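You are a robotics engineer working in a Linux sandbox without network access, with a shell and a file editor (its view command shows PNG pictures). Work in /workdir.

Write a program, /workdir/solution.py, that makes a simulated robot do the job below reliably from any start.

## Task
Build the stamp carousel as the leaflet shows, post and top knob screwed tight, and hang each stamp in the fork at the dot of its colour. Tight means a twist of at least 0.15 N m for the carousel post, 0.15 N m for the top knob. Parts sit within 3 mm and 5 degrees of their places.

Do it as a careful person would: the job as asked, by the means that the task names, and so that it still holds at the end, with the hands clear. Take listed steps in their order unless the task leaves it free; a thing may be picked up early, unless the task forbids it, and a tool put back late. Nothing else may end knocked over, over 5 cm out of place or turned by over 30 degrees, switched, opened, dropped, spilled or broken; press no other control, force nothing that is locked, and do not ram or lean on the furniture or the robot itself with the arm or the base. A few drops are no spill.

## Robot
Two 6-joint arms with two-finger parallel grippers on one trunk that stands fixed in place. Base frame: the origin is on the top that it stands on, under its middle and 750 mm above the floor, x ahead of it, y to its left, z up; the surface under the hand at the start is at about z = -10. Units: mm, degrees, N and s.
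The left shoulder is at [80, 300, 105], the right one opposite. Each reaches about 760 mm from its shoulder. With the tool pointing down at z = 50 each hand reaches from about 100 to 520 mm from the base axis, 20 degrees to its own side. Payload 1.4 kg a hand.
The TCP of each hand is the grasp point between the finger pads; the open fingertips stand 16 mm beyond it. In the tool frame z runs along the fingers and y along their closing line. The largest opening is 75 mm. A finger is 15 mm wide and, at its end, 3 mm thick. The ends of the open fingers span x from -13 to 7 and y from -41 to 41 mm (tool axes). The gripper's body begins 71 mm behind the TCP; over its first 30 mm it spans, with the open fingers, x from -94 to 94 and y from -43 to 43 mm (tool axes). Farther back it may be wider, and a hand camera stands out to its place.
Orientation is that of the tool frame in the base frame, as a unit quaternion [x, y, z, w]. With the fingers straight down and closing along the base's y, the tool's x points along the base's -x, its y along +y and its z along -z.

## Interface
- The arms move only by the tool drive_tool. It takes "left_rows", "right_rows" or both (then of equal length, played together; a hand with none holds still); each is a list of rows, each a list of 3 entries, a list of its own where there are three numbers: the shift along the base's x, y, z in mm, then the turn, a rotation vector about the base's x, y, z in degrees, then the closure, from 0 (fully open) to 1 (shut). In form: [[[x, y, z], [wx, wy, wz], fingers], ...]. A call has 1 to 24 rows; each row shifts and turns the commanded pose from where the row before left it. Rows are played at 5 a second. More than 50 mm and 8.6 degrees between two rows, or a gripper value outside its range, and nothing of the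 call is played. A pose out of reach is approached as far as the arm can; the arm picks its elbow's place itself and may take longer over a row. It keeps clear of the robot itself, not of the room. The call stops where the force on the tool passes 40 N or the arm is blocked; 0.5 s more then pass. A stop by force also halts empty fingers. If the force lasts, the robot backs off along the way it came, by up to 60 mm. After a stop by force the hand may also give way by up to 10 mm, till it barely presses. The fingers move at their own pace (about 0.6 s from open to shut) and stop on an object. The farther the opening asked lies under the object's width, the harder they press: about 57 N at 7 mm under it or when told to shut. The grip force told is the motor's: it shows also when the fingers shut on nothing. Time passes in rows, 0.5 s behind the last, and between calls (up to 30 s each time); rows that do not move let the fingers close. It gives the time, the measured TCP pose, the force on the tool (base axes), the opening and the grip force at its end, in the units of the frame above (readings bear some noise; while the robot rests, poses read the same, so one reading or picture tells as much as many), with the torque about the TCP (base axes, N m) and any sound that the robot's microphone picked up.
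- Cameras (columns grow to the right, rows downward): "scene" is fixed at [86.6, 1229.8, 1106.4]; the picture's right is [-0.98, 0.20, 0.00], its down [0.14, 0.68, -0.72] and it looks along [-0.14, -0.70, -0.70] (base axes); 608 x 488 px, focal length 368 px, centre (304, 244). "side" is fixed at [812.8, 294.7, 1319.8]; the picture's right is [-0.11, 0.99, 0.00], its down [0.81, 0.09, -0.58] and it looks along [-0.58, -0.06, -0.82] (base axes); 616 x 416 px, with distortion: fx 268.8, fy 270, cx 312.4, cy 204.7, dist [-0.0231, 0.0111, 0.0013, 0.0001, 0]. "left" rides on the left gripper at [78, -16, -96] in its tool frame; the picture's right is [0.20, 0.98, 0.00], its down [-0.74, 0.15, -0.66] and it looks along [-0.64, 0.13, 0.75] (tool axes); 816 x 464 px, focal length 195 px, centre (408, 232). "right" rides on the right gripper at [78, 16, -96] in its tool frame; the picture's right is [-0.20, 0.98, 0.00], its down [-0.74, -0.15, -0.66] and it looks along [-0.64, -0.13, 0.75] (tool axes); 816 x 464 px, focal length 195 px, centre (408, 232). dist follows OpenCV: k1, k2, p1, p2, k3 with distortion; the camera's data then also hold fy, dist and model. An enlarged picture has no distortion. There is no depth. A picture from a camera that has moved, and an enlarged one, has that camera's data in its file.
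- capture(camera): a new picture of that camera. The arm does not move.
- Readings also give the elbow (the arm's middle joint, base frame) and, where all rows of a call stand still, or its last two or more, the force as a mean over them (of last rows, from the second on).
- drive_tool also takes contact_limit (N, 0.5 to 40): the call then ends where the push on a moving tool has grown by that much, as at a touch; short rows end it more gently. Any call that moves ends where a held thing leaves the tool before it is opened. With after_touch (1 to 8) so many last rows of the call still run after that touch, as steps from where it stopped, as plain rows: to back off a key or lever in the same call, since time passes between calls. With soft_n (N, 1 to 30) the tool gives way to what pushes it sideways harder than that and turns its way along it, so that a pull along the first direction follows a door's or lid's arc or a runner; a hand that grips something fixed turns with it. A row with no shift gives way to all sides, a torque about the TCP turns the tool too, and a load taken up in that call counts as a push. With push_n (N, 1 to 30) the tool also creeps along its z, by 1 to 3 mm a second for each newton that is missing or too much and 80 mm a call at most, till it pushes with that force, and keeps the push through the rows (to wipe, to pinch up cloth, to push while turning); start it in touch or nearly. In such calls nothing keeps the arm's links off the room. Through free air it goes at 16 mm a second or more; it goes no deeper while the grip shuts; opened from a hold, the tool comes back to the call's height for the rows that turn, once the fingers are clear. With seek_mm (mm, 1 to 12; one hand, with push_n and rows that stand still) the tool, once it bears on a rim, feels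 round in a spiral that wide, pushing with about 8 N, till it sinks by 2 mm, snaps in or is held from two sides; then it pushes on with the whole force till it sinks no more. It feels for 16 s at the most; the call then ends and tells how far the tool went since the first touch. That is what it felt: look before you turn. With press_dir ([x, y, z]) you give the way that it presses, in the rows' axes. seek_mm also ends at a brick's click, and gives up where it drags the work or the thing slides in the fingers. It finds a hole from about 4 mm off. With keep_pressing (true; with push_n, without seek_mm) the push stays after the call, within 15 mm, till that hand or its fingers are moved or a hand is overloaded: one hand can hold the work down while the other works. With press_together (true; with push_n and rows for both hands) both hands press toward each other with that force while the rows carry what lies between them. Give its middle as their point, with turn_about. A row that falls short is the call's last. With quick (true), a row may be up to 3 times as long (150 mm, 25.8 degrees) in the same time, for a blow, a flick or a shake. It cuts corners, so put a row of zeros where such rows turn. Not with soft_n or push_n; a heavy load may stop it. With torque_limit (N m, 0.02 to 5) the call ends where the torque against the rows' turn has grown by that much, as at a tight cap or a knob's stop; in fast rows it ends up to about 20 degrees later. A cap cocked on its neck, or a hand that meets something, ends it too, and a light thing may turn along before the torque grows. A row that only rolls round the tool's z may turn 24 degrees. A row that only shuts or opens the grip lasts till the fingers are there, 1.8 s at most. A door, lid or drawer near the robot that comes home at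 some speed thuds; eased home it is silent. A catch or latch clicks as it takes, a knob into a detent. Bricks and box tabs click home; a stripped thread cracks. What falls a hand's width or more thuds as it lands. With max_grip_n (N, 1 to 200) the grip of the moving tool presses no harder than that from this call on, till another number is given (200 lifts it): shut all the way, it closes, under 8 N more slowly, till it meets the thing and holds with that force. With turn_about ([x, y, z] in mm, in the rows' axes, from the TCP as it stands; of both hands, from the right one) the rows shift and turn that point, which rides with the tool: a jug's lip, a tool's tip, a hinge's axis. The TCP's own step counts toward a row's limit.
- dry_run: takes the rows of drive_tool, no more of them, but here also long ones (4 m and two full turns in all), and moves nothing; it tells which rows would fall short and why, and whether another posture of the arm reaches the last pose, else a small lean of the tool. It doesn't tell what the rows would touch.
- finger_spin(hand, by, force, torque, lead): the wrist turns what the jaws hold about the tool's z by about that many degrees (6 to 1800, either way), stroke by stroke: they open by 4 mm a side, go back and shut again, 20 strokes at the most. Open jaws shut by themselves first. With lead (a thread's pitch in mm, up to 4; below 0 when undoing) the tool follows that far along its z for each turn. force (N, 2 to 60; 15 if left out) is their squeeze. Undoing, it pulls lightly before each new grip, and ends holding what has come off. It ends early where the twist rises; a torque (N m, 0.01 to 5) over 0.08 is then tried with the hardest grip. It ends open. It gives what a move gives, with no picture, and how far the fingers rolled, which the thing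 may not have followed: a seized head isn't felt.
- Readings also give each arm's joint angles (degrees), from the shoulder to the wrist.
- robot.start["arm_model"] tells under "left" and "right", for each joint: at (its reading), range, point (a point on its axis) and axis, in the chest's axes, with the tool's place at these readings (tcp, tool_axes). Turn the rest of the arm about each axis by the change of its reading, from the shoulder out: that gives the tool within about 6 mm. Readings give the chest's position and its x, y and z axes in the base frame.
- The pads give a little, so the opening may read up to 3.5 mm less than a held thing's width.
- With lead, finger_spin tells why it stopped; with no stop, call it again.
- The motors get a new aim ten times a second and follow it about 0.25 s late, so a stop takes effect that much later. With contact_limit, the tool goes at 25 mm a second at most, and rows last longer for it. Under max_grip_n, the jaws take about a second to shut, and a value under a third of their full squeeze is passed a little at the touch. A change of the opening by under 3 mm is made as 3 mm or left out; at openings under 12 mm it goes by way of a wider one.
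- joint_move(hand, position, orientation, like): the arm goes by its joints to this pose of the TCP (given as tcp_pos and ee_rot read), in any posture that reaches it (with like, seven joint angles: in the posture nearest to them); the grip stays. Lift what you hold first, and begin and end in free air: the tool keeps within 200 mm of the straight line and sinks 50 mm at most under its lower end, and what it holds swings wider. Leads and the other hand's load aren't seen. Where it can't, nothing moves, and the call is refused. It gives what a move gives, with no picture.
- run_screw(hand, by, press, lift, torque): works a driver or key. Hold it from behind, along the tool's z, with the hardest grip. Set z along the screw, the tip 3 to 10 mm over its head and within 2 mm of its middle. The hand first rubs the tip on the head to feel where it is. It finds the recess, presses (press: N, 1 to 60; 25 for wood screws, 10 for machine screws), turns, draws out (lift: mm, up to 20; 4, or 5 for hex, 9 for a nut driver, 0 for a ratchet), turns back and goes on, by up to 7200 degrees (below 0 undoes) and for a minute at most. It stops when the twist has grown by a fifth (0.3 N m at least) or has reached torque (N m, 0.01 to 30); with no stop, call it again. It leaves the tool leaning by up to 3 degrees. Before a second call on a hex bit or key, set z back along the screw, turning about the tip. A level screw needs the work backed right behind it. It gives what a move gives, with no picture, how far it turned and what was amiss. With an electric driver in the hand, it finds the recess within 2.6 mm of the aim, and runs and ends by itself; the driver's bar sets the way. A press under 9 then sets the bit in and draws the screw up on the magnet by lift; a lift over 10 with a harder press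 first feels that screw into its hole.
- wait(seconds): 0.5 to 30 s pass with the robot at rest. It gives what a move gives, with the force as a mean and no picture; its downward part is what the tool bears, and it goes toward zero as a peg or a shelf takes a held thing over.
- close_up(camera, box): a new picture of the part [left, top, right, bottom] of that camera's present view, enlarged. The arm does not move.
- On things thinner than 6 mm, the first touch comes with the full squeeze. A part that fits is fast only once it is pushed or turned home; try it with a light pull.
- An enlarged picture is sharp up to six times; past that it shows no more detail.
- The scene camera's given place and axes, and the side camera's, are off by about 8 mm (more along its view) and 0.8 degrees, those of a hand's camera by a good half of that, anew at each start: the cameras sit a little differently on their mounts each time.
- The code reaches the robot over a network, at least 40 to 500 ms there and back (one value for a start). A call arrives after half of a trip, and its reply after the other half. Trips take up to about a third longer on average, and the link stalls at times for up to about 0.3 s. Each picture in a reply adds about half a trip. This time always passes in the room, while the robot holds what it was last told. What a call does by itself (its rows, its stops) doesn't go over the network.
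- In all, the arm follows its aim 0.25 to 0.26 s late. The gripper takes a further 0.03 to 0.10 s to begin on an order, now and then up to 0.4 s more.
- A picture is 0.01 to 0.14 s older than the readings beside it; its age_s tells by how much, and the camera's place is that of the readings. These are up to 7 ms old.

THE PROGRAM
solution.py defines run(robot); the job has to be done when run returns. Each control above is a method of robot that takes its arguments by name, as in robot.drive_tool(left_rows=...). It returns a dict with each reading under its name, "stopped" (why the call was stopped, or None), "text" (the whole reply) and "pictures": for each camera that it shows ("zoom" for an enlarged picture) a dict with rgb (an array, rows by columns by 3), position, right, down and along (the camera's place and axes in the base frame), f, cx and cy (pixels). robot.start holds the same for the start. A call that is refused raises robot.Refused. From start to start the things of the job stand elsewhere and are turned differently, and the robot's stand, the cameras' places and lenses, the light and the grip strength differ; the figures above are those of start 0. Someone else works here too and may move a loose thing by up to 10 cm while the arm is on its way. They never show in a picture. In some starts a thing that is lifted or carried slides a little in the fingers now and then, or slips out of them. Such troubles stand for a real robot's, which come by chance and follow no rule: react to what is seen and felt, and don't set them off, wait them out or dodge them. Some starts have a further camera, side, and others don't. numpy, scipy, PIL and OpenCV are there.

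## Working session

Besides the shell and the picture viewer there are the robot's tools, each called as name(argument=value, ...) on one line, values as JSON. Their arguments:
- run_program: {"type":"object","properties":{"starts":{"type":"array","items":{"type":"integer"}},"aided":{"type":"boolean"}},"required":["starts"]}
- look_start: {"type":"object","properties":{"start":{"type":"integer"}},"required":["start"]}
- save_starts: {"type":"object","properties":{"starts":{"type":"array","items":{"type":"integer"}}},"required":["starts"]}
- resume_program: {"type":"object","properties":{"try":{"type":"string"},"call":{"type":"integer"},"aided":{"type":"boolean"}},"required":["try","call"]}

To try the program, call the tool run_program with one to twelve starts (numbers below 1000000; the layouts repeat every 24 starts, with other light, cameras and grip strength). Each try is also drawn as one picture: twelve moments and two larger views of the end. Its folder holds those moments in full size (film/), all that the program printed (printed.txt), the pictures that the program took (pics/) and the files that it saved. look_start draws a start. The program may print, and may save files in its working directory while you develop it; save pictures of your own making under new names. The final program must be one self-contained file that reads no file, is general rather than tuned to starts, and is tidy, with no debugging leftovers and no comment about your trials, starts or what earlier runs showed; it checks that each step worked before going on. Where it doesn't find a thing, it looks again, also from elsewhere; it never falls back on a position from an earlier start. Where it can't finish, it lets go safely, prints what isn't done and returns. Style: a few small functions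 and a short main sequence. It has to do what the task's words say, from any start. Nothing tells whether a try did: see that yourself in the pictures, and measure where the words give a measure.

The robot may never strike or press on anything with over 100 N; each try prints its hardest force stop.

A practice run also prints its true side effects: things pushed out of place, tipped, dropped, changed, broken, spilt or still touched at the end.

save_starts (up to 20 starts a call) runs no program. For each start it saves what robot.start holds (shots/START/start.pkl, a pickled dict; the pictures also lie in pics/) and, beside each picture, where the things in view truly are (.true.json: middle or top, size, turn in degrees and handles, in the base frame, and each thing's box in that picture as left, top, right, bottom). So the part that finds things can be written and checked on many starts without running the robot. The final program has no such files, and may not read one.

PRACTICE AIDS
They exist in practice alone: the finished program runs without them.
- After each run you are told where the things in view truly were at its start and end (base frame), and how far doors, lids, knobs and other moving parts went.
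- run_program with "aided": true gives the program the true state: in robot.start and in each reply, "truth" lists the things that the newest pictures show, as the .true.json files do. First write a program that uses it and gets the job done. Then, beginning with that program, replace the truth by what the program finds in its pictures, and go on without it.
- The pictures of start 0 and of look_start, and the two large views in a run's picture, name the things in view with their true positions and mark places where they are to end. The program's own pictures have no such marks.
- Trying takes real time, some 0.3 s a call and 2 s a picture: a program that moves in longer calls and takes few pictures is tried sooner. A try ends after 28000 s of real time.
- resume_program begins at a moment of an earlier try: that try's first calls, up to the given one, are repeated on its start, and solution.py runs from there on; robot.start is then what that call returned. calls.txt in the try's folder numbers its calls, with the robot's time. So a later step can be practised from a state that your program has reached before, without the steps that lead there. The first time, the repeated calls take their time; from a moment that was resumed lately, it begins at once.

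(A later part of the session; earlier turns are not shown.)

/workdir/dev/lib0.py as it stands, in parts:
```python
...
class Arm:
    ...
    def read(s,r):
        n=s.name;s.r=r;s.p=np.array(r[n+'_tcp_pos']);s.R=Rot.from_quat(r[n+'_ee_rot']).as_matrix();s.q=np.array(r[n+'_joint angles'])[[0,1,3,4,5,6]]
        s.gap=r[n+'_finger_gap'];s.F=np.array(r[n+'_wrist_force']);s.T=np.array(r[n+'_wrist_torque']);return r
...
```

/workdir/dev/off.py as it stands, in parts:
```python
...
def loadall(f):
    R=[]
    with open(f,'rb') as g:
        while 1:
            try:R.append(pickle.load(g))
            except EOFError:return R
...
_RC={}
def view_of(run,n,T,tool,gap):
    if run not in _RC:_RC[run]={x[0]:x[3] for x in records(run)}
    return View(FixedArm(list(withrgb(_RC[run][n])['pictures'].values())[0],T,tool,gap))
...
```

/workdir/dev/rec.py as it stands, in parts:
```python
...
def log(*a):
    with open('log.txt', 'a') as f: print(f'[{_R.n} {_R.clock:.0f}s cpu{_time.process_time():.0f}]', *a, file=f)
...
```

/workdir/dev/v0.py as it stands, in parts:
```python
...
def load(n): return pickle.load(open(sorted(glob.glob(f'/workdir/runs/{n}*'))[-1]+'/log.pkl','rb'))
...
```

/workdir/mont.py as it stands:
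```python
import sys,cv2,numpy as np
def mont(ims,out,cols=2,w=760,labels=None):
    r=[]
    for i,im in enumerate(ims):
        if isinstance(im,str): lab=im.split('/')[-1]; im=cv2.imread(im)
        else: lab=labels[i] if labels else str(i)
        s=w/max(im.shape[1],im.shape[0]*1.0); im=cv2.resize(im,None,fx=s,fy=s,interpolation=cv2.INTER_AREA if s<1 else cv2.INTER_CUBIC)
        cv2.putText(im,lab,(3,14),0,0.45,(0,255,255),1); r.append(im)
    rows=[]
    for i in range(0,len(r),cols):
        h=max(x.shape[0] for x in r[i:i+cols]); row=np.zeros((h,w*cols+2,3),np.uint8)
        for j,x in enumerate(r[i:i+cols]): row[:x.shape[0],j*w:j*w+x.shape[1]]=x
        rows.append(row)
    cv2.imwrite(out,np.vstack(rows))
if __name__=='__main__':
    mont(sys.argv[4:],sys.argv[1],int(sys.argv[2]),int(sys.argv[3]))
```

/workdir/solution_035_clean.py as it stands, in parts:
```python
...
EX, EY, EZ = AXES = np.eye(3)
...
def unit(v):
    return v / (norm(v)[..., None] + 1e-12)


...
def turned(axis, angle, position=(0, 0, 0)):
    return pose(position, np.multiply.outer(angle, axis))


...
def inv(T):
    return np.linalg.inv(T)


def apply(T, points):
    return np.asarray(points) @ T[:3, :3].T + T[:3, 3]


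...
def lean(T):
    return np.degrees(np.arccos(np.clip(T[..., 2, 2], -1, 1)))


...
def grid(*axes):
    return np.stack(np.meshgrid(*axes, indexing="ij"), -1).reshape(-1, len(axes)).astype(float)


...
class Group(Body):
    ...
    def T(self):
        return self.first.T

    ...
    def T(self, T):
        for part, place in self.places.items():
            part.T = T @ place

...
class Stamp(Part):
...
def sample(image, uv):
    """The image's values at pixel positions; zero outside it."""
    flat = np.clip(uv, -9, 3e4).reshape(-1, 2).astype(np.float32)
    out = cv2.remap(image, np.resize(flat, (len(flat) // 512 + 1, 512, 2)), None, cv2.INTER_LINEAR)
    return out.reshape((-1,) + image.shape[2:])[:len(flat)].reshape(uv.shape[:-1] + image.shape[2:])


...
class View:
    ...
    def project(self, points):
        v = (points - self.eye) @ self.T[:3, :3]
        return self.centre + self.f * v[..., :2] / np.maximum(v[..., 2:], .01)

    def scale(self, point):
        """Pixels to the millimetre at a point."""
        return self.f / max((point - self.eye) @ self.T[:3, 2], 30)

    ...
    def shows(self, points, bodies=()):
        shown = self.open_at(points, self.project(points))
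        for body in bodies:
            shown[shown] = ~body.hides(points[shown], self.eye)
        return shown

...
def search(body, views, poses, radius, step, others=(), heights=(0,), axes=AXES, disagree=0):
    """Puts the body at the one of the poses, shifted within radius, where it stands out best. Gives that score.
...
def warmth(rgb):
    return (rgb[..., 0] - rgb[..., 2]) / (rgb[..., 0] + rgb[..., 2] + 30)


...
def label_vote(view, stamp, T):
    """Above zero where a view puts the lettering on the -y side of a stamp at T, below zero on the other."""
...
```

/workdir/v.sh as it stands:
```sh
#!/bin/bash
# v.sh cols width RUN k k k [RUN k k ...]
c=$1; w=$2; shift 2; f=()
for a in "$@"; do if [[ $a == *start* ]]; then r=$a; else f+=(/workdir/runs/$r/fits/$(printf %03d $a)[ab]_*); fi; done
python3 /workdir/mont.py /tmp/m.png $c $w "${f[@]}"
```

run_program(starts=[26,95,229,230,231,233,234,235,236,237,238], aided=true)

```text
start 26: the program ran to its end; ended at 953 s after 459 calls; force stops 0; side effects: none; picture: runs/036_start26/film.png
truly, at the start (base frame, mm): carousel foot middle [467.0, -69.0, 13.0], turned -15.0 degrees; brass collar middle [577.0, -69.0, 5.0], turned -20.0 degrees; red urgent stamp middle [239.0, -63.0, 37.0], turned -176.0 degrees; blue copy stamp middle [310.0, -7.0, 37.0], turned 158.0 degrees; green paid stamp middle [243.0, -123.0, 37.0], turned -176.0 degrees; yellow draft stamp middle [307.0, 62.0, 37.0], turned -176.0 degrees; purple filed stamp middle [165.0, -47.0, 12.0], turned -44.0 degrees; white sent stamp middle [319.0, -118.0, 37.0], turned -176.0 degrees; orange void stamp middle [183.0, 165.0, 29.0], turned 119.0 degrees; black checked stamp middle [315.0, -58.0, 37.0], turned -176.0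 degrees; stamp wheel middle [749.0, -35.0, 17.0], turned -176.0 degrees; nylon spacer middle [734.0, 262.0, 4.0], turned 176.0 degrees; carousel post middle [611.0, -167.0, 8.0], turned -110.0 degrees; top knob middle [832.0, 172.0, 12.0], turned -25.0 degrees; carousel leaflet middle [529.0, -304.0, 132.0], turned -177.0 degrees; stamp board middle [275.0, -30.0, 3.0], turned -176.0 degrees
truly, at the end (base frame, mm): carousel foot middle [467.0, -69.0, 13.0], turned -15.0 degrees; brass collar middle [577.0, -69.0, 5.0], turned -20.0 degrees; red urgent stamp middle [239.0, -63.0, 37.0], turned -176.0 degrees; blue copy stamp middle [310.0, -7.0, 37.0], turned 158.0 degrees; green paid stamp middle [243.0, -123.0, 37.0], turned -176.0 degrees; yellow draft stamp middle [307.0, 62.0, 37.0], turned -176.0 degrees; purple filed stamp middle [165.0, -47.0, 12.0], turned -44.0 degrees; white sent stamp middle [319.0, -118.0, 37.0], turned -176.0 degrees; orange void stamp middle [183.0, 165.0, 29.0], turned 119.0 degrees; black checked stamp middle [315.0, -58.0, 37.0], turned -176.0 degrees; stamp wheel middle [749.0, -35.0, 17.0], turned -176.0 degrees; nylon spacer middle [734.0, 262.0, 4.0], turned 176.0 degrees; carousel post middle [611.0, -167.0, 8.0], turned -110.0 degrees; top knob middle [832.0, 172.0, 12.0], turned -25.0 degrees; carousel leaflet middle [529.0, -304.0, 132.0], turned -177.0 degrees; stamp board middle [275.0, -30.0, 3.0], turned -176.0 degrees
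Setback with the post: no grasp within reach
Setback with the post: the wheel is not where it was
Setback with the post: no grasp within reach
Setback with the post: no grasp within reach
Setback with the post: no grasp within reach
Setback with the post: the wheel is not where it was
Setback with the post: no grasp within reach
Setback with the post: the wheel is not where it was
Setback with the post: no grasp within reach
Setback with the post: the wheel is not where it was
Not done: post, collar, wheel, spacer, knob, yellow stamp, green stamp, blue stamp, red stamp, black stamp, orange stamp, white stamp, purple stamp

start 95: the program ran to its end; ended at 84 s after 55 calls; force stops 0; side effects: none; picture: runs/036_start95/film.png
truly, at the start (base frame, mm): carousel foot middle [570.0, 47.0, 14.0], turned 178.0 degrees; brass collar middle [677.0, 81.0, 13.0], turned -117.0 degrees; red urgent stamp middle [262.0, -14.0, 38.0], turned 93.0 degrees; blue copy stamp middle [356.0, 38.0, 38.0], turned -178.0 degrees; green paid stamp middle [284.0, -84.0, 38.0], turned -178.0 degrees; yellow draft stamp middle [354.0, 98.0, 38.0], turned -178.0 degrees; purple filed stamp middle [280.0, 36.0, 38.0], turned -178.0 degrees; white sent stamp middle [360.0, -82.0, 38.0], turned -178.0 degrees; orange void stamp middle [207.0, 139.0, 12.0], turned 41.0 degrees; black checked stamp middle [449.0, 29.0, 30.0], turned 78.0 degrees; stamp wheel middle [801.0, 29.0, 17.0], turned -174.0 degrees; nylon spacer middle [869.0, 204.0, 9.0], turned -155.0 degrees; carousel post middle [702.0, -68.0, 58.0], turned -174.0 degrees; top knob middle [791.0, 322.0, 12.0], turned -172.0 degrees; carousel leaflet middle [562.0, -235.0, 132.0], turned -177.0 degrees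; stamp board middle [319.0, 7.0, 4.0], turned -178.0 degrees
truly, at the end (base frame, mm): carousel foot middle [570.0, 47.0, 14.0], turned 178.0 degrees; brass collar middle [677.0, 81.0, 13.0], turned -117.0 degrees; red urgent stamp middle [262.0, -14.0, 38.0], turned 93.0 degrees; blue copy stamp middle [356.0, 38.0, 38.0], turned -178.0 degrees; green paid stamp middle [284.0, -84.0, 38.0], turned -178.0 degrees; yellow draft stamp middle [354.0, 98.0, 38.0], turned -178.0 degrees; purple filed stamp middle [280.0, 36.0, 38.0], turned -178.0 degrees; white sent stamp middle [360.0, -82.0, 38.0], turned -178.0 degrees; orange void stamp middle [207.0, 139.0, 12.0], turned 41.0 degrees; black checked stamp middle [449.0, 29.0, 30.0], turned 78.0 degrees; stamp wheel middle [801.0, 29.0, 17.0], turned -174.0 degrees; nylon spacer middle [869.0, 204.0, 9.0], turned -155.0 degrees; carousel post middle [702.0, -68.0, 58.0], turned -174.0 degrees; top knob middle [791.0, 322.0, 12.0], turned -172.0 degrees; carousel leaflet middle [562.0, -235.0, 132.0], turned -177.0 degrees; stamp board middle [319.0, 7.0, 4.0], turned -178.0 degrees
Cannot begin: cannot make out the wheel and the foot
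Not done: post, collar, wheel, spacer, knob, yellow stamp, green stamp, blue stamp, red stamp, black stamp, orange stamp, white stamp, purple stamp

start 229: the program ran to its end; ended at 2004 s after 742 calls; force stops 0; side effects: none; picture: runs/036_start229/film.png
truly, at the start (base frame, mm): carousel foot middle [400.0, 151.0, 13.0], turned -143.0 degrees; brass collar middle [503.0, 214.0, 13.0], turned 38.0 degrees; red urgent stamp middle [211.0, -51.0, 37.0], turned -138.0 degrees; blue copy stamp middle [227.0, 44.0, 37.0], turned -138.0 degrees; green paid stamp middle [233.0, -127.0, 37.0], turned 119.0 degrees; yellow draft stamp middle [272.0, 116.0, 29.0], turned 123.0 degrees; purple filed stamp middle [171.0, -7.0, 37.0], turned -138.0 degrees; white sent stamp middle [369.0, -5.0, 10.0], turned -71.0 degrees; orange void stamp middle [130.0, 38.0, 37.0], turned -138.0 degrees; black checked stamp middle [309.0, 70.0, 29.0], turned -155.0 degrees; stamp wheel middle [595.0, 285.0, 17.0], turned -138.0 degrees; nylon spacer middle [481.0, 363.0, 12.0], turned -138.0 degrees; carousel post middle [547.0, 114.0, 12.0], turned 20.0 degrees; top knob middle [465.0, 448.0, 12.0], turned -134.0 degrees; carousel parts board middle [564.0, 293.0, 9.0], turned -138.0 degrees; stamp board middle [219.0, -4.0, 3.0], turned -138.0 degrees
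truly, at the end (base frame, mm): carousel foot middle [399.0, 151.0, 13.0], turned -142.0 degrees; brass collar middle [400.0, 151.0, 73.0], turned 24.0 degrees; red urgent stamp middle [376.0, 216.0, 70.0], turned -160.0 degrees; blue copy stamp middle [338.0, 180.0, 70.0], turned -117.0 degrees; green paid stamp middle [335.0, 128.0, 70.0], turned -70.0 degrees; yellow draft stamp middle [371.0, 91.0, 70.0], turned -23.0 degrees; purple filed stamp middle [423.0, 88.0, 70.0], turned 20.0 degrees; white sent stamp middle [462.0, 123.0, 70.0], turned 65.0 degrees; orange void stamp middle [464.0, 175.0, 70.0], turned 109.0 degrees; black checked stamp middle [428.0, 213.0, 70.0], turned 154.0 degrees; stamp wheel middle [399.0, 152.0, 88.0], turned -160.0 degrees; nylon spacer middle [399.0, 152.0, 102.0], turned 176.0 degrees; carousel post middle [399.0, 151.0, 66.0], turned -150.0 degrees; top knob middle [399.0, 151.0, 120.0], turned 175.0 degrees; stamp board middle [219.0, -4.0, 3.0], turned -138.0 degrees; carousel parts board middle [564.0, 293.0, 9.0], turned -138.0 degrees
truly, parts that move: desktop drawer slides from 0 (shut) to 200 (open) mm: 200 at the start, 200 to 200 on the way, 200 at the end
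The post is tightened with 0.27 N m.
The knob is tightened with 0.66 N m.
The carousel is built and all stamps hang.

start 230: the program ran to its end; ended at 2039 s after 735 calls; force stops 0; side effects: none; picture: runs/036_start230/film.png
truly, at the start (base frame, mm): carousel foot middle [352.0, 97.0, 6.0], turned -43.0 degrees; brass collar middle [493.0, 240.0, 5.0], turned -44.0 degrees; red urgent stamp middle [214.0, -61.0, 30.0], turned 61.0 degrees; blue copy stamp middle [240.0, 22.0, 30.0], turned -180.0 degrees; green paid stamp middle [275.0, -97.0, 30.0], turned -133.0 degrees; yellow draft stamp middle [195.0, 82.0, 30.0], turned -133.0 degrees; purple filed stamp middle [176.0, -28.0, 30.0], turned 81.0 degrees; white sent stamp middle [419.0, -12.0, 22.0], turned -122.0 degrees; orange void stamp middle [73.0, 98.0, 22.0], turned 104.0 degrees; black checked stamp middle [297.0, -6.0, 30.0], turned 92.0 degrees; stamp wheel middle [585.0, 313.0, 9.0], turned -133.0 degrees; nylon spacer middle [482.0, 516.0, -4.0], turned -87.0 degrees; carousel post middle [550.0, 92.0, 0.0], turned -89.0 degrees; top knob middle [520.0, 472.0, 12.0], turned 114.0 degrees; carousel parts board middle [553.0, 318.0, 1.0], turned -133.0 degrees; stamp board middle [235.0, -8.0, -4.0], turned -133.0 degrees
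truly, at the end (base frame, mm): carousel foot middle [352.0, 98.0, 6.0], turned -42.0 degrees; brass collar middle [353.0, 98.0, 65.0], turned -47.0 degrees; red urgent stamp middle [322.0, 159.0, 63.0], turned -155.0 degrees; blue copy stamp middle [287.0, 120.0, 63.0], turned -109.0 degrees; green paid stamp middle [290.0, 68.0, 63.0], turned -65.0 degrees; yellow draft stamp middle [330.0, 35.0, 63.0], turned -18.0 degrees; purple filed stamp middle [382.0, 39.0, 63.0], turned 26.0 degrees; white sent stamp middle [416.0, 77.0, 63.0], turned 70.0 degrees; orange void stamp middle [412.0, 129.0, 63.0], turned 116.0 degrees; black checked stamp middle [373.0, 162.0, 63.0], turned 160.0 degrees; stamp wheel middle [352.0, 99.0, 80.0], turned -154.0 degrees; nylon spacer middle [352.0, 98.0, 94.0], turned -151.0 degrees; carousel post middle [352.0, 98.0, 58.0], turned -8.0 degrees; top knob middle [352.0, 98.0, 113.0], turned 69.0 degrees; stamp board middle [235.0, -8.0, -4.0], turned -133.0 degrees; carousel parts board middle [554.0, 317.0, 1.0], turned -133.0 degrees
The post is tightened with 0.26 N m.
The knob is tightened with 0.36 N m.
The carousel is built and all stamps hang.

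start 231: the program ran to its end; ended at 1886 s after 650 calls; force stops 0; side effects: none; picture: runs/036_start231/film.png
truly, at the start (base frame, mm): carousel foot middle [350.0, 141.0, 10.0], turned -53.0 degrees; brass collar middle [351.0, 288.0, 2.0], turned -83.0 degrees; red urgent stamp middle [155.0, -11.0, 34.0], turned 33.0 degrees; green paid stamp middle [195.0, -37.0, 34.0], turned -139.0 degrees; purple filed stamp middle [124.0, 47.0, 34.0], turned -69.0 degrees; orange void stamp middle [5.0, 139.0, 26.0], turned 179.0 degrees; stamp wheel middle [567.0, 346.0, 14.0], turned -132.0 degrees; nylon spacer middle [513.0, 498.0, 9.0], turned -19.0 degrees; carousel post middle [501.0, 180.0, 8.0], turned -179.0 degrees; top knob middle [476.0, 459.0, 17.0], turned -92.0 degrees; carousel parts board middle [536.0, 350.0, 6.0], turned -132.0 degrees; carousel leaflet middle [513.0, -27.0, 129.0], turned -139.0 degrees; stamp board middle [165.0, 56.0, 0.0], turned -139.0 degrees; network board middle [273.0, -228.0, -260.0], turned -135.0 degrees
truly, at the end (base frame, mm): carousel foot middle [350.0, 143.0, 10.0], turned -54.0 degrees; brass collar middle [350.0, 142.0, 70.0], turned -118.0 degrees; red urgent stamp middle [344.0, 209.0, 67.0], turned -176.0 degrees; blue copy stamp middle [299.0, 186.0, 67.0], turned -132.0 degrees; green paid stamp middle [283.0, 136.0, 67.0], turned 95.0 degrees; yellow draft stamp middle [305.0, 90.0, 67.0], turned -40.0 degrees; purple filed stamp middle [355.0, 75.0, 67.0], turned 5.0 degrees; white sent stamp middle [402.0, 99.0, 67.0], turned 51.0 degrees; orange void stamp middle [418.0, 148.0, 67.0], turned 95.0 degrees; black checked stamp middle [393.0, 194.0, 67.0], turned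 140.0 degrees; stamp wheel middle [350.0, 142.0, 85.0], turned -175.0 degrees; nylon spacer middle [350.0, 142.0, 99.0], turned -78.0 degrees; carousel post middle [350.0, 143.0, 63.0], turned 78.0 degrees; top knob middle [350.0, 143.0, 117.0], turned -144.0 degrees; carousel parts board middle [536.0, 350.0, 6.0], turned -132.0 degrees; carousel leaflet middle [513.0, -27.0, 129.0], turned -139.0 degrees
The post is tightened with 0.26 N m.
The knob is tightened with 0.45 N m.
The carousel is built and all stamps hang.

start 233: the program ran to its end; ended at 1568 s after 590 calls; force stops 0; side effects: none; picture: runs/036_start233/film.png
truly, at the start (base frame, mm): carousel foot middle [328.0, 163.0, 14.0], turned 36.0 degrees; brass collar middle [515.0, 188.0, 13.0], turned 63.0 degrees; red urgent stamp middle [211.0, -55.0, 38.0], turned -137.0 degrees; blue copy stamp middle [208.0, 28.0, 38.0], turned 38.0 degrees; green paid stamp middle [252.0, -99.0, 38.0], turned -137.0 degrees; yellow draft stamp middle [185.0, 85.0, 38.0], turned -137.0 degrees; purple filed stamp middle [151.0, -9.0, 38.0], turned 150.0 degrees; white sent stamp middle [339.0, 12.0, 30.0], turned -122.0 degrees; orange void stamp middle [107.0, 28.0, 38.0], turned 143.0 degrees; black checked stamp middle [289.0, -37.0, 38.0], turned 82.0 degrees; stamp wheel middle [586.0, 298.0, 17.0], turned -136.0 degrees; carousel post middle [528.0, 106.0, 9.0], turned 54.0 degrees; top knob middle [479.0, 532.0, 12.0], turned 132.0 degrees; carousel parts board middle [555.0, 304.0, 9.0], turned -136.0 degrees; stamp board middle [219.0, -7.0, 4.0], turned -137.0 degrees; carousel leaflet middle [581.0, -53.0, 132.0], turned -138.0 degrees
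truly, at the end (base frame, mm): carousel foot middle [328.0, 164.0, 14.0], turned 36.0 degrees; brass collar middle [328.0, 164.0, 73.0], turned 30.0 degrees; red urgent stamp middle [315.0, 231.0, 71.0], turned -170.0 degrees; blue copy stamp middle [273.0, 202.0, 71.0], turned -126.0 degrees; green paid stamp middle [261.0, 151.0, 71.0], turned -81.0 degrees; yellow draft stamp middle [289.0, 108.0, 71.0], turned -34.0 degrees; purple filed stamp middle [340.0, 97.0, 71.0], turned 10.0 degrees; white sent stamp middle [384.0, 125.0, 71.0], turned 55.0 degrees; orange void stamp middle [395.0, 176.0, 71.0], turned 100.0 degrees; black checked stamp middle [366.0, 219.0, 71.0], turned 144.0 degrees; stamp wheel middle [328.0, 164.0, 88.0], turned -170.0 degrees; nylon spacer middle [328.0, 163.0, 103.0], turned 166.0 degrees; carousel post middle [328.0, 164.0, 67.0], turned -153.0 degrees; top knob middle [328.0, 164.0, 121.0], turned 64.0 degrees; carousel parts board middle [555.0, 304.0, 9.0], turned -136.0 degrees; stamp board middle [219.0, -7.0, 4.0], turned -137.0 degrees
The post is tightened with 0.28 N m.
The knob is tightened with 0.65 N m.
The carousel is built and all stamps hang.

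start 234: the program ran to its end; ended at 1935 s after 676 calls; force stops 0; side effects: none; picture: runs/036_start234/film.png
truly, at the start (base frame, mm): carousel foot middle [398.0, 145.0, 5.0], turned -131.0 degrees; brass collar middle [422.0, 338.0, 5.0], turned -135.0 degrees; red urgent stamp middle [218.0, -42.0, 29.0], turned -135.0 degrees; blue copy stamp middle [229.0, 54.0, 29.0], turned -135.0 degrees; green paid stamp middle [228.0, -125.0, 26.0], turned 25.0 degrees; yellow draft stamp middle [279.0, 113.0, 21.0], turned -132.0 degrees; purple filed stamp middle [175.0, 0.0, 29.0], turned -135.0 degrees; white sent stamp middle [396.0, -9.0, 21.0], turned -65.0 degrees; orange void stamp middle [80.0, 27.0, 27.0], turned -116.0 degrees; black checked stamp middle [344.0, 51.0, 21.0], turned 140.0 degrees; stamp wheel middle [584.0, 315.0, 9.0], turned -135.0 degrees; carousel post middle [568.0, 178.0, 50.0], turned -135.0 degrees; top knob middle [410.0, 546.0, 4.0], turned -3.0 degrees; carousel parts board middle [553.0, 320.0, 1.0], turned -135.0 degrees; stamp board middle [224.0, 6.0, -5.0], turned -135.0 degrees; carousel leaflet middle [617.0, -8.0, 124.0], turned -135.0 degrees
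truly, at the end (base frame, mm): carousel foot middle [398.0, 145.0, 5.0], turned -131.0 degrees; brass collar middle [398.0, 145.0, 65.0], turned -163.0 degrees; red urgent stamp middle [382.0, 212.0, 62.0], turned -168.0 degrees; blue copy stamp middle [340.0, 181.0, 62.0], turned -122.0 degrees; green paid stamp middle [332.0, 130.0, 62.0], turned -74.0 degrees; yellow draft stamp middle [362.0, 87.0, 62.0], turned -31.0 degrees; purple filed stamp middle [413.0, 79.0, 62.0], turned 13.0 degrees; white sent stamp middle [454.0, 109.0, 62.0], turned 59.0 degrees; orange void stamp middle [463.0, 160.0, 62.0], turned 103.0 degrees; black checked stamp middle [433.0, 202.0, 62.0], turned 148.0 degrees; stamp wheel middle [397.0, 145.0, 80.0], turned -167.0 degrees; nylon spacer middle [398.0, 145.0, 94.0], turned -126.0 degrees; carousel post middle [398.0, 145.0, 58.0], turned -150.0 degrees; top knob middle [398.0, 145.0, 112.0], turned -63.0 degrees; carousel parts board middle [553.0, 321.0, 1.0], turned -135.0 degrees; stamp board middle [224.0, 6.0, -5.0], turned -135.0 degrees
The post is tightened with 0.24 N m.
The knob is tightened with 0.46 N m.
The carousel is built and all stamps hang.

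start 235: the program ran to its end; ended at 2184 s after 850 calls; force stops 0; side effects: none; picture: runs/036_start235/film.png
truly, at the start (base frame, mm): carousel foot middle [255.0, -125.0, 11.0], turned 123.0 degrees; brass collar middle [162.0, 61.0, 11.0], turned -92.0 degrees; red urgent stamp middle [319.0, -400.0, 27.0], turned 4.0 degrees; blue copy stamp middle [263.0, -287.0, 35.0], turned -27.0 degrees; green paid stamp middle [364.0, -348.0, 35.0], turned -85.0 degrees; yellow draft stamp middle [178.0, -287.0, 35.0], turned -85.0 degrees; purple filed stamp middle [244.0, -358.0, 35.0], turned -85.0 degrees; white sent stamp middle [381.0, -245.0, 35.0], turned 77.0 degrees; orange void stamp middle [204.0, -447.0, 8.0], turned -161.0 degrees; black checked stamp middle [322.0, -253.0, 35.0], turned 21.0 degrees; stamp wheel middle [296.0, 155.0, 15.0], turned -92.0 degrees; nylon spacer middle [157.0, 149.0, 10.0], turned -39.0 degrees; carousel post middle [379.0, 44.0, 56.0], turned -92.0 degrees; top knob middle [147.0, 228.0, 18.0], turned 127.0 degrees; stamp board middle [271.0, -317.0, 1.0], turned -85.0 degrees; carousel parts board middle [270.0, 137.0, 7.0], turned -92.0 degrees
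truly, at the end (base frame, mm): carousel foot middle [255.0, -126.0, 11.0], turned 123.0 degrees; brass collar middle [255.0, -126.0, 71.0], turned -110.0 degrees; red urgent stamp middle [196.0, -93.0, 68.0], turned -120.0 degrees; blue copy stamp middle [190.0, -144.0, 68.0], turned -74.0 degrees; green paid stamp middle [222.0, -185.0, 68.0], turned -28.0 degrees; yellow draft stamp middle [274.0, -191.0, 68.0], turned 16.0 degrees; purple filed stamp middle [314.0, -159.0, 68.0], turned 62.0 degrees; white sent stamp middle [319.0, -106.0, 68.0], turned 106.0 degrees; orange void stamp middle [288.0, -67.0, 68.0], turned 151.0 degrees; black checked stamp middle [236.0, -61.0, 68.0], turned -164.0 degrees; stamp wheel middle [255.0, -125.0, 86.0], turned -119.0 degrees; nylon spacer middle [255.0, -126.0, 100.0], turned 22.0 degrees; carousel post middle [255.0, -126.0, 64.0], turned -91.0 degrees; top knob middle [255.0, -126.0, 118.0], turned 52.0 degrees; stamp board middle [271.0, -317.0, 1.0], turned -85.0 degrees; carousel parts board middle [270.0, 138.0, 7.0], turned -92.0 degrees
The post is tightened with 0.27 N m.
Setback with the knob: the knob is not where it was
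Setback with the knob: the knob is not where it was
The knob is tightened with 0.47 N m.
The carousel is built and all stamps hang.

start 236: the program ran to its end; ended at 1807 s after 697 calls; force stops 0; side effects: none; picture: runs/036_start236/film.png
truly, at the start (base frame, mm): carousel foot middle [304.0, 177.0, 5.0], turned 140.0 degrees; brass collar middle [384.0, 295.0, 5.0], turned 73.0 degrees; red urgent stamp middle [163.0, -37.0, 29.0], turned -10.0 degrees; blue copy stamp middle [182.0, 78.0, 29.0], turned -137.0 degrees; green paid stamp middle [207.0, -62.0, 29.0], turned -137.0 degrees; yellow draft stamp middle [141.0, 122.0, 29.0], turned -137.0 degrees; purple filed stamp middle [85.0, -45.0, 2.0], turned -21.0 degrees; orange void stamp middle [-46.0, 160.0, 21.0], turned -24.0 degrees; stamp wheel middle [536.0, 307.0, 9.0], turned -136.0 degrees; nylon spacer middle [457.0, 509.0, -4.0], turned -118.0 degrees; carousel post middle [518.0, 170.0, 50.0], turned -136.0 degrees; top knob middle [503.0, 447.0, 12.0], turned -127.0 degrees; carousel parts board middle [505.0, 313.0, 1.0], turned -136.0 degrees; carousel leaflet middle [531.0, -29.0, 124.0], turned -139.0 degrees; stamp board middle [174.0, 30.0, -5.0], turned -137.0 degrees
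truly, at the end (base frame, mm): carousel foot middle [303.0, 177.0, 5.0], turned 138.0 degrees; brass collar middle [303.0, 177.0, 65.0], turned 41.0 degrees; red urgent stamp middle [284.0, 242.0, 62.0], turned -164.0 degrees; blue copy stamp middle [244.0, 210.0, 62.0], turned -118.0 degrees; green paid stamp middle [238.0, 158.0, 62.0], turned -75.0 degrees; yellow draft stamp middle [271.0, 117.0, 62.0], turned -27.0 degrees; purple filed stamp middle [323.0, 113.0, 62.0], turned 17.0 degrees; white sent stamp middle [363.0, 146.0, 62.0], turned 62.0 degrees; orange void stamp middle [368.0, 196.0, 62.0], turned 107.0 degrees; black checked stamp middle [336.0, 238.0, 62.0], turned 150.0 degrees; stamp wheel middle [304.0, 177.0, 80.0], turned -163.0 degrees; nylon spacer middle [304.0, 177.0, 94.0], turned 176.0 degrees; top knob middle [303.0, 177.0, 112.0], turned 126.0 degrees; carousel parts board middle [505.0, 314.0, 1.0], turned -136.0 degrees; carousel leaflet middle [531.0, -29.0, 124.0], turned -139.0 degrees; stamp board middle [175.0, 30.0, -5.0], turned -137.0 degrees
The post is tightened with 0.26 N m.
Setback with the knob: the knob is not where it was
The knob is tightened with 0.62 N m.
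The carousel is built and all stamps hang.

start 237: the program ran to its end; ended at 1915 s after 708 calls; force stops 0; side effects: none; picture: runs/036_start237/film.png
truly, at the start (base frame, mm): carousel foot middle [383.0, 155.0, 11.0], turned -128.0 degrees; brass collar middle [426.0, 265.0, 2.0], turned 16.0 degrees; red urgent stamp middle [197.0, -118.0, 8.0], turned 157.0 degrees; blue copy stamp middle [325.0, 60.0, 27.0], turned -140.0 degrees; green paid stamp middle [263.0, -121.0, 35.0], turned -147.0 degrees; white sent stamp middle [397.0, 7.0, 27.0], turned 163.0 degrees; black checked stamp middle [293.0, -1.0, 35.0], turned -137.0 degrees; stamp wheel middle [617.0, 288.0, 14.0], turned -137.0 degrees; nylon spacer middle [481.0, 487.0, 1.0], turned -33.0 degrees; carousel post middle [596.0, 152.0, 55.0], turned -137.0 degrees; carousel parts board middle [587.0, 295.0, 6.0], turned -137.0 degrees; brown postal box front bottom flap middle [377.0, 332.0, -157.0], turned to 0.0 degrees (shut 90.0, open 0.0); brown postal box back bottom flap middle [266.0, 230.0, -148.0], turned to 0.0 degrees (shut 90.0, open 0.0); stamp board middle [244.0, -5.0, 1.0], turned -137.0 degrees; goods board middle [631.0, 431.0, -154.0], turned -137.0 degrees; carousel leaflet middle [608.0, -51.0, 129.0], turned -138.0 degrees
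truly, at the end (base frame, mm): carousel foot middle [382.0, 156.0, 11.0], turned -129.0 degrees; red urgent stamp middle [349.0, 215.0, 68.0], turned -151.0 degrees; blue copy stamp middle [316.0, 174.0, 68.0], turned -106.0 degrees; green paid stamp middle [323.0, 123.0, 68.0], turned -60.0 degrees; yellow draft stamp middle [364.0, 91.0, 68.0], turned -14.0 degrees; purple filed stamp middle [416.0, 96.0, 68.0], turned 30.0 degrees; white sent stamp middle [447.0, 138.0, 68.0], turned 74.0 degrees; orange void stamp middle [440.0, 190.0, 68.0], turned 119.0 degrees; black checked stamp middle [401.0, 221.0, 68.0], turned 164.0 degrees; stamp wheel middle [382.0, 156.0, 85.0], turned -150.0 degrees; nylon spacer middle [383.0, 155.0, 99.0], turned -71.0 degrees; top knob middle [382.0, 156.0, 118.0], turned 84.0 degrees; stamp board middle [244.0, -5.0, 1.0], turned -137.0 degrees; carousel parts board middle [586.0, 295.0, 6.0], turned -138.0 degrees; brown postal box back bottom flap middle [266.0, 230.0, -148.0], turned to 0.0 degrees (shut 90.0, open 0.0); brown postal box front bottom flap middle [377.0, 332.0, -157.0], turned to 0.0 degrees (shut 90.0, open 0.0)
truly, parts that move: brown postal box front bottom flap turns from 90 (shut) to 0 (open) degrees: 0 at the start, 0 to 0 on the way, 0 at the end; brown postal box back bottom flap turns from 90 (shut) to 0 (open) degrees: 0 at the start, 0 to 0 on the way, 0 at the end
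The post is tightened with 0.26 N m.
The knob is tightened with 0.51 N m.
Setback with the red stamp: the red stamp does not sit right
The carousel is built and all stamps hang.

start 238: the program ran to its end; ended at 2208 s after 734 calls; force stops 0; side effects: none; picture: runs/036_start238/film.png
truly, at the start (base frame, mm): carousel foot middle [425.0, 148.0, 5.0], turned 130.0 degrees; brass collar middle [490.0, 236.0, 1.0], turned -115.0 degrees; red urgent stamp middle [232.0, -39.0, 29.0], turned -139.0 degrees; blue copy stamp middle [303.0, 123.0, 21.0], turned 40.0 degrees; green paid stamp middle [223.0, -146.0, 2.0], turned -33.0 degrees; yellow draft stamp middle [220.0, 83.0, 29.0], turned 23.0 degrees; purple filed stamp middle [173.0, -21.0, 29.0], turned 62.0 degrees; white sent stamp middle [317.0, -28.0, 29.0], turned 172.0 degrees; orange void stamp middle [55.0, 120.0, 21.0], turned -34.0 degrees; black checked stamp middle [346.0, 68.0, 21.0], turned -176.0 degrees; stamp wheel middle [631.0, 286.0, 8.0], turned -139.0 degrees; nylon spacer middle [491.0, 496.0, -5.0], turned 64.0 degrees; carousel post middle [605.0, 150.0, 49.0], turned -139.0 degrees; top knob middle [548.0, 380.0, 11.0], turned 133.0 degrees; carousel parts board middle [600.0, 294.0, 0.0], turned -139.0 degrees; stamp board middle [241.0, 9.0, -5.0], turned -139.0 degrees
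truly, at the end (base frame, mm): carousel foot middle [426.0, 150.0, 5.0], turned 126.0 degrees; brass collar middle [426.0, 150.0, 64.0], turned -69.0 degrees; red urgent stamp middle [399.0, 213.0, 62.0], turned -158.0 degrees; blue copy stamp middle [363.0, 175.0, 62.0], turned -113.0 degrees; green paid stamp middle [363.0, 124.0, 62.0], turned -66.0 degrees; yellow draft stamp middle [400.0, 88.0, 62.0], turned -20.0 degrees; purple filed stamp middle [451.0, 89.0, 62.0], turned 22.0 degrees; white sent stamp middle [488.0, 126.0, 62.0], turned 66.0 degrees; orange void stamp middle [487.0, 177.0, 62.0], turned 113.0 degrees; black checked stamp middle [450.0, 214.0, 62.0], turned 157.0 degrees; stamp wheel middle [425.0, 151.0, 79.0], turned -157.0 degrees; nylon spacer middle [425.0, 151.0, 93.0], turned 26.0 degrees; carousel post middle [426.0, 150.0, 57.0], turned -137.0 degrees; top knob middle [426.0, 150.0, 112.0], turned 100.0 degrees; stamp board middle [241.0, 9.0, -5.0], turned -139.0 degrees; carousel parts board middle [600.0, 295.0, 0.0], turned -139.0 degrees
truly, parts that move: desktop drawer slides from 0 (shut) to 200 (open) mm: 200 at the start, 200 to 200 on the way, 200 at the end
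The post is tightened with 0.33 N m.
The knob is tightened with 0.39 N m.
The carousel is built and all stamps hang.
```

```bash
cd /workdir; grep -n -A4 "examine green" runs/036_start231/log.txt | cut -c1-220; echo; grep -h "examine .* stamp.*FOUND" runs/03[1-6]*/log.txt | python3 -c "
import sys,re,ast
import numpy as np
R=[]
for l in sys.stdin:
    m=re.search(r'examine (\w+) stamp.* y(-?\d+) t([\d.]+) lean (\d+) votes (.*)',l)
    if m: R.append((m[1],int(m[2]),int(m[4]),ast.literal_eval(m[5])))
U=[r for r in R if r[2]<10]
print(len(R),len(U),'wrong:',[r for r in U if abs(r[1])>90])
print(np.percentile([abs(sum(r[3][-2:])) for r in U],[2,5,10,25,50,75]).round(2))
"
```

```text
34:[52 98s cpu25] examine green stamp [201. -45.  56.] off 6.0 FOUND err [-1. -0. -2.] y180 t0 lean 0 votes [0.27, -0.0]
35-[52 98s cpu25]   tried 1.64/0 1.64/0 1.64/0 0.95/21 0.94/21 0.92/21 0.90/21
36:[52 98s cpu25] #24 examine green stamp 1.64 at [200.2 -39.1   4.4] lean 0.4 moved [ 0.  0.  0.  0. -0. -0.] err [-1. -0. -4.] y180 t0
37:[52 98s cpu25] #25 examine green stamp 1.64 at [199.6 -41.6   4.8] lean 0.5 moved [ 0.  0.  0. -0. -0. -0.] err [-2. -3. -3.] y-180 t0
38-[56 113s cpu29] examine yellow stamp [139. 147.  56.] off 3.0 FOUND err [-3.  0. -0.] y-0 t0 lean 0 votes [-0.59, 0.0]
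39-[56 113s cpu29]   tried 1.63/0 1.53/1 1.50/0 0.89/14 0.85/21 0.81/19 0.81/21
40-[56 113s cpu29] #26 examine yellow stamp 1.63 at [140.1 147.4   5.7] lean 0.4 moved [ 0.  0.  0. -0. -0. -0.] err [-1.  0. -2.] y180 t0
41-[56 113s cpu29] #27 examine yellow stamp 1.63 at [136.9 145.    4.8] lean 0.5 moved [ 0.  0.  0.  0. -0. -0.] err [-4. -2. -3.] y-179 t0

269 235 wrong: [('orange', -141, 0, [0.37, 0.09]), ('green', 180, 0, [0.27, -0.0])]
[0.13 0.19 0.24 0.3  0.6  0.74]
```

```bash
cd /workdir && grep -n "green stamp" runs/036_start231/log.txt | cut -c1-150 | tail -12; ks=$(grep "#.* green stamp" runs/036_start231/log.txt | sed 's/.*#\([0-9]*\) .*/\1/' | tr '\n' ' '); ./v.sh 3 480 036_start231 $ks; grep -l "examine orange stamp.*y-141" runs/03*/log.txt; sed -n 20,80p dev/off.py | cut -c1-260
```

```text
36:[52 98s cpu25] #24 examine green stamp 1.64 at [200.2 -39.1   4.4] lean 0.4 moved [ 0.  0.  0.  0. -0. -0.] err [-1. -0. -4.] y180 t0
37:[52 98s cpu25] #25 examine green stamp 1.64 at [199.6 -41.6   4.8] lean 0.5 moved [ 0.  0.  0. -0. -0. -0.] err [-2. -3. -3.] y-180 t0
256:[467 1421s cpu74] BEGIN install green stamp
258:[469 1425s cpu74] #109 refit green stamp 0.72 at [201.7 -39.    5.8] lean 0.7 moved [ 1.5  0.1 -0.6  0.4 -0.8 -0.4] err [ 0. -0. -2.] y179 t0
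259:[469 1425s cpu74] #110 refit green stamp 0.70 at [201.6 -39.    5.6] lean 0.4 moved [-0.1 -0.  -0.2 -0.1 -0.4  0. ] err [ 0. -0. -2.] y179 t0
262:[475 1444s cpu74] #111 measure_load green stamp 0.62 at [201.9 -39.5  35.2] lean 1.6 moved [ 1.  -0.3  0.8 -0.6 -1.1  0.6] err [-0.  1. -1.] y180 
265:[481 1459s cpu74] #113 measure_load green stamp 0.62 at [254.6 130.4  49.1] lean 0.3 moved [ 0.6  0.7  0.3  0.3 -0.1 -0.1] err [-1. -1. -2.] y-180
271:[491 1481s cpu75] #117 check_seat green stamp 0.56 at [290.1 133.8  37.3] lean 2.1 moved [0. 0. 0. 0. 0. 0.] err [-1. -1. -2.] y-0 t2
272:[491 1481s cpu75] seat green stamp True True score 1.01
273:[491 1481s cpu75] DONE install green stamp:[284.0, 136.0, 65.0] y95.0 t2
392:[644 1877s cpu91] #178 check_seat green stamp 0.54 at [287.4 135.4  39.3] lean 0.2 moved [ 0.  0.  0. -0.  0. -0.] err [-2.  1. -2.] y0 t0
393:[644 1877s cpu91] seat green stamp True True score 1.09
runs/034_start29/log.txt
    d=sorted(glob.glob(f'/workdir/runs/{run}'))[-1];R=[]
    with open(d+'/rec.pkl','rb') as f:
        while 1:
            try:R.append(pickle.load(f))
            except EOFError:break
    files=[f for f in sorted(glob.glob(d+'/pics/*.png'),key=lambda f:int(os.path.basename(f).split('_')[0]))]
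    shots=[p for n,name,kw,r in R[1:] for p in r['pictures'].values()]
    for p,f in zip(shots,files[len(files)-len(shots):]):p['file']=f
    for k,p in R[0][3]['pictures'].items():p['file']=d+f'/pics/000_{k}.png'
    return R
def withrgb(r): return dict(r,pictures={k:dict(p,rgb=cv2.imread(p['file'])[:,:,::-1].copy()) for k,p in r['pictures'].items()})
def tp(r,n):return pose(r[n+'_tcp_pos'],Rotation.from_quat(r[n+'_ee_rot']).as_rotvec(degrees=True))
def cp(p):return pose(p['position'],Rotation.from_matrix(np.array([p['right'],p['down'],p['along']]).T).as_rotvec(degrees=True))
def truths(R):
    T={}
    for n,name,kw,r in R:
        for t in r.get('truth') or []:
            if 'centre' in t and t['centre'][2]>-50:T.setdefault(t['name'],t)
    return T
class Stills:
    """serves the recorded pictures of one standstill"""
    def __init__(s,R): s.start=withrgb(R[0][3])
    def capture(s,camera): return withrgb(s.now[0][1])
    def close_up(s,camera,box): return withrgb(min([x for x in s.now if 'box' in x[0]],key=lambda x:abs(np.array(x[0]['box'])-box).sum())[1]) if len(s.now)>1 else {'pictures':{'zoom':s.capture(camera)['pictures'][camera]}}
def refine_shape(make,p0,sigma,items,reaches=(2,1.5,1,.7,.5,.5,.4)):
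    """items: [views, T, spread, others]"""
    p=np.array(p0,float);sigma=np.array(sigma,float)
    for mm in reaches:
        H=np.diag(1/sigma**2);g=H@(p0-p);sh=[]
        for it in items:
            views,T,spread,others=it;b=make(p);b.T=T;sh.append(fit([b],views,spread,others,reach=max(mm,.5))[0]);T=it[1]=b.T;rows=[]
            for v in views:
                step=max(6/v.scale(T[:3,3]),norm(b.bounds[1]-b.bounds[0])/150)*1.0137;eye=apply(inv(T),v.eye)
                P,A=joined(b.edges(eye,step));ok=v.shows(apply(T,P),[b,*others]);Pw=apply(T,P)[ok];Aw=A[ok]@T[:3,:3].T
                px=np.clip(mm*v.scale(T[:3,3]),2,30);off,clear,J=v.match(Pw,Aw,T[:3,3],px);uv,nn=v.trace(Pw,Aw);K=[]
                for i in range(len(p)):
                    P2=joined(make(p+1e-4*np.eye(len(p))[i]).edges(eye,step))[0]
                    K.append(((v.project(apply(T,P2)[ok])-uv)*nn).sum(1)*1e4 if len(P2)==len(P) else 0*off)
                w=np.sqrt(clear/(px/4)**2/(1+(off/(px/4))**2)/6);rows.append(w[:,None]*np.c_[J,np.array(K).T,off])
            M=np.vstack(rows);M=M.T@M;M[:6,:6]+=np.diag(1/np.square(spread,dtype=float));S=M[6:,6:]-M[6:,:6]@np.linalg.solve(M[:6,:6],M[:6,6:])
            H+=S[:-1,:-1];g+=S[:-1,-1]
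        p+=np.linalg.solve(H,g)*1.3
    print('shape',p,'+-',np.sqrt(np.diag(inv(H))),'share',np.mean(sh).round(2),len(sh));return p
def loadall(f):
    R=[]
    with open(f,'rb') as g:
        while 1:
            try:R.append(pickle.load(g))
            except EOFError:return R
class FixedArm:
    def __init__(s,pic,T,tool,gap):s.robot=s;s.name='x';s.balance=1;s.pic=pic;s.motors=s.play=None;s.gap=gap;s.camera=inv(tool)@T;s.t=tool
    def capture(s,camera):return {'pictures':{'x':s.pic}}
    def tool_at(s,*a):return s.t
_RC={}
def view_of(run,n,T,tool,gap):
    if run not in _RC:_RC[run]={x[0]:x[3] for x in records(run)}
    return View(FixedArm(list(withrgb(_RC[run][n])['pictures'].values())[0],T,tool,gap))
def fits_of(runs,name,minshare=0):
    for run in runs:
        for k,bodies,views,share,others in loadall(sorted(glob.glob(f'/workdir/runs/{run}'))[-1]+'/fits.pkl'):
            for n,T in bodies:
```

View /tmp/m.png

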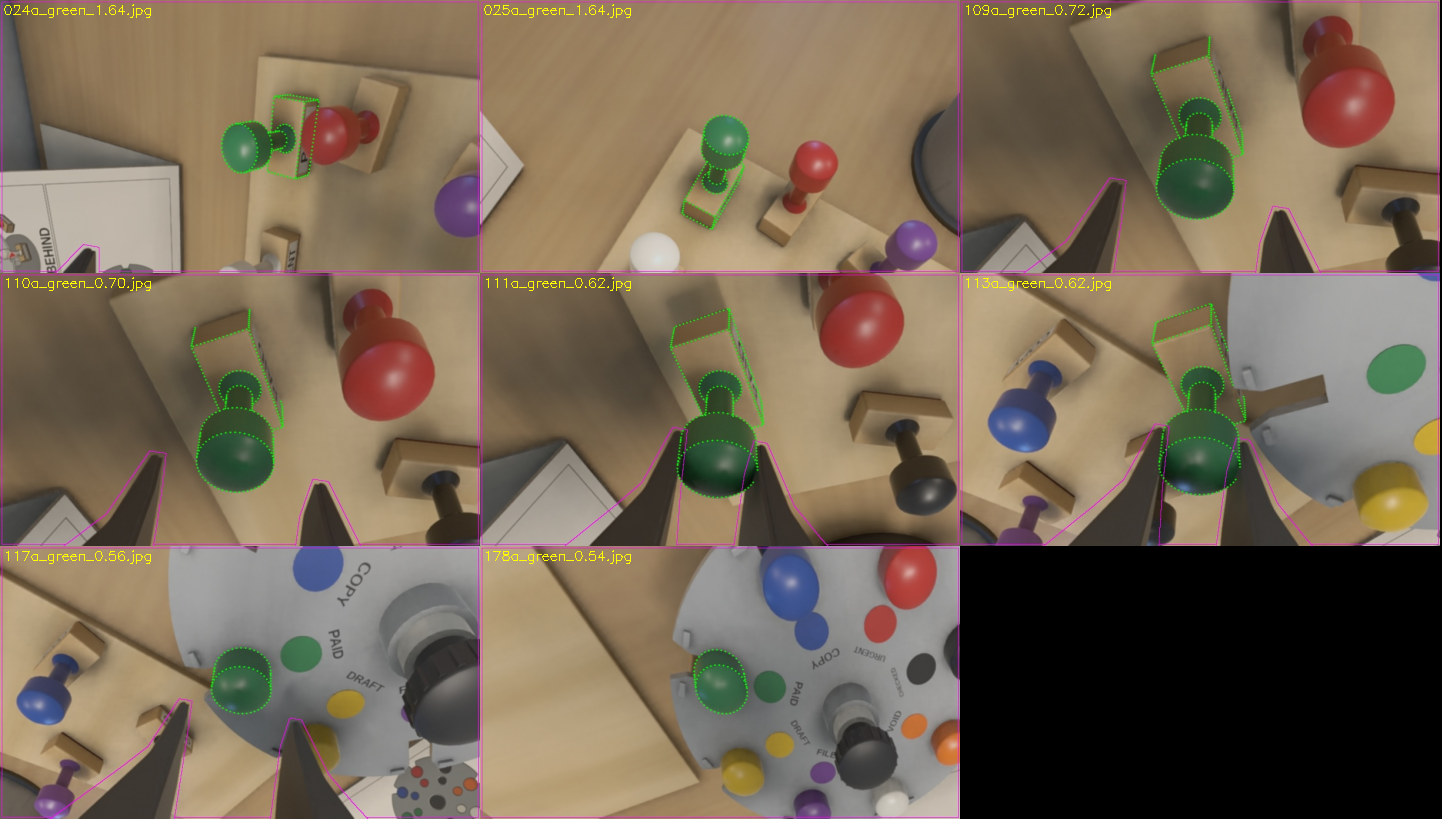

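```bash
cd /workdir/dev && cat > lb1.py <<'E'
"""collects the block-side strips of all upright stamp fits, with the true label side"""
from off import *
import re,off
OUT=[]
for d in sorted(glob.glob('/workdir/runs/03[0-46]_*/fits.pkl')):
    run=d.split('/')[-2];L={int(m[1]):(float(m[2]),float(m[3])) for m in re.finditer(r'#(\d+) \w+ \w+ stamp .* y(-?\d+) t([\d.]+)',open(d[:-8]+'log.txt').read())};seen=set();off._RC.clear()
    for f in loadall(d):
        k,bodies,views,share,others,what,before,bal=f;name,T=bodies[0]
        if not name.endswith('stamp') or what not in('examine','refit','measure_load') or k not in L or (views[0][0],name) in seen:continue
        y,t=L[k]
        if t>12 or lean(T)>12 or 12<abs(y)<168 or (what=='examine' and share<1.1):continue
        seen.add((views[0][0],name))
        try:v=view_of(run,*views[0])
        except Exception as e:continue
        v.image*=np.float32(bal[0]);s=Stamp(name.split()[0]);s.T=T=T@turned(EZ,180*(abs(y)>90))
        facing=unit(apply(inv(T),v.eye)-10*EZ)[1]
        P=apply(T,grid(np.arange(-18,18,.5),[10.2*np.sign(facing)],np.arange(5,16)))
        OUT.append(dict(run=run,k=k,what=what,name=name,facing=facing,scale=v.scale(T[:3,3]),rgb=sample(v.image,v.project(P)).reshape(72,11,3),ok=v.shows(P,[s]).reshape(72,11),vote=label_vote(v,s,T)))
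pickle.dump(OUT,open('/tmp/labels.pkl','wb'));print(len(OUT))
E
timeout 550 python3 lb1.py; cat > lb2.py <<'E'
from off import *
D=pickle.load(open('/tmp/labels.pkl','rb'))
for w in('examine','refit','measure_load'):
    V=np.array([d['vote'] for d in D if d['what']==w]);print(w,len(V),'right',(V>.05).sum(),'mute',(abs(V)<=.05).sum(),'wrong',np.sort(V[V<-.05]).round(2)[:25],(V<-.05).sum())
for side in(1,-1):
    F=[]
    for d in D:
        ok=d['ok'][10:62,3:8:2]
        if d['what']!='measure_load' and d['facing']*side>.25 and ok.sum()>=60:
            c=d['rgb'][10:62,3:8:2][ok];sh=np.log(c.mean(1)+12);df=abs(sh[6:]-sh[:-6]);l=np.log(np.median(c,0)+12)
            F.append([np.median(df),np.percentile(df,90),np.ptp(sh),l[0]-l[1],l[1]-l[2],l.mean(),*np.percentile(warmth(c),[10,50,90])])
    print('blank' if side>0 else 'label',len(F),'  med p90 ptp r-g g-b bright warm10 50 90');print(np.percentile(F,[0,1,5,50,95,99,100],0).round(3))
E
python3 lb2.py
```

```text
1415
examine 470 right 336 mute 131 wrong [-0.27 -0.08 -0.08] 3
refit 336 right 197 mute 139 wrong [] 0
measure_load 609 right 374 mute 235 wrong [] 0
blank 207   med p90 ptp r-g g-b bright warm10 50 90
[[0.   0.01 0.05 0.19 0.28 3.59 0.2  0.21 0.23]
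 [0.   0.01 0.06 0.2  0.32 3.68 0.23 0.24 0.25]
 [0.01 0.01 0.07 0.21 0.34 3.89 0.24 0.26 0.26]
 [0.01 0.02 0.13 0.25 0.39 4.15 0.29 0.29 0.3 ]
 [0.01 0.04 0.22 0.28 0.45 4.4  0.33 0.34 0.34]
 [0.02 0.04 0.37 0.29 0.47 4.47 0.34 0.34 0.35]
 [0.02 0.04 0.57 0.3  0.47 4.51 0.34 0.35 0.35]]
label 334   med p90 ptp r-g g-b bright warm10 50 90
[[ 0.01  0.12  0.39 -0.05 -0.29  3.94 -0.32 -0.09  0.07]
 [ 0.05  0.18  0.5   0.05  0.07  4.    0.06  0.07  0.08]
 [ 0.08  0.29  0.63  0.07  0.1   4.07  0.07  0.08  0.09]
 [ 0.22  0.72  1.11  0.09  0.13  4.34  0.1   0.11  0.12]
 [ 0.42  1.13  1.37  0.12  0.17  4.62  0.13  0.14  0.17]
 [ 0.48  1.2   1.43  0.15  0.23  4.72  0.14  0.16  0.48]
 [ 0.55  1.25  1.5   1.01  0.68  4.76  0.18  0.49  0.59]]
```

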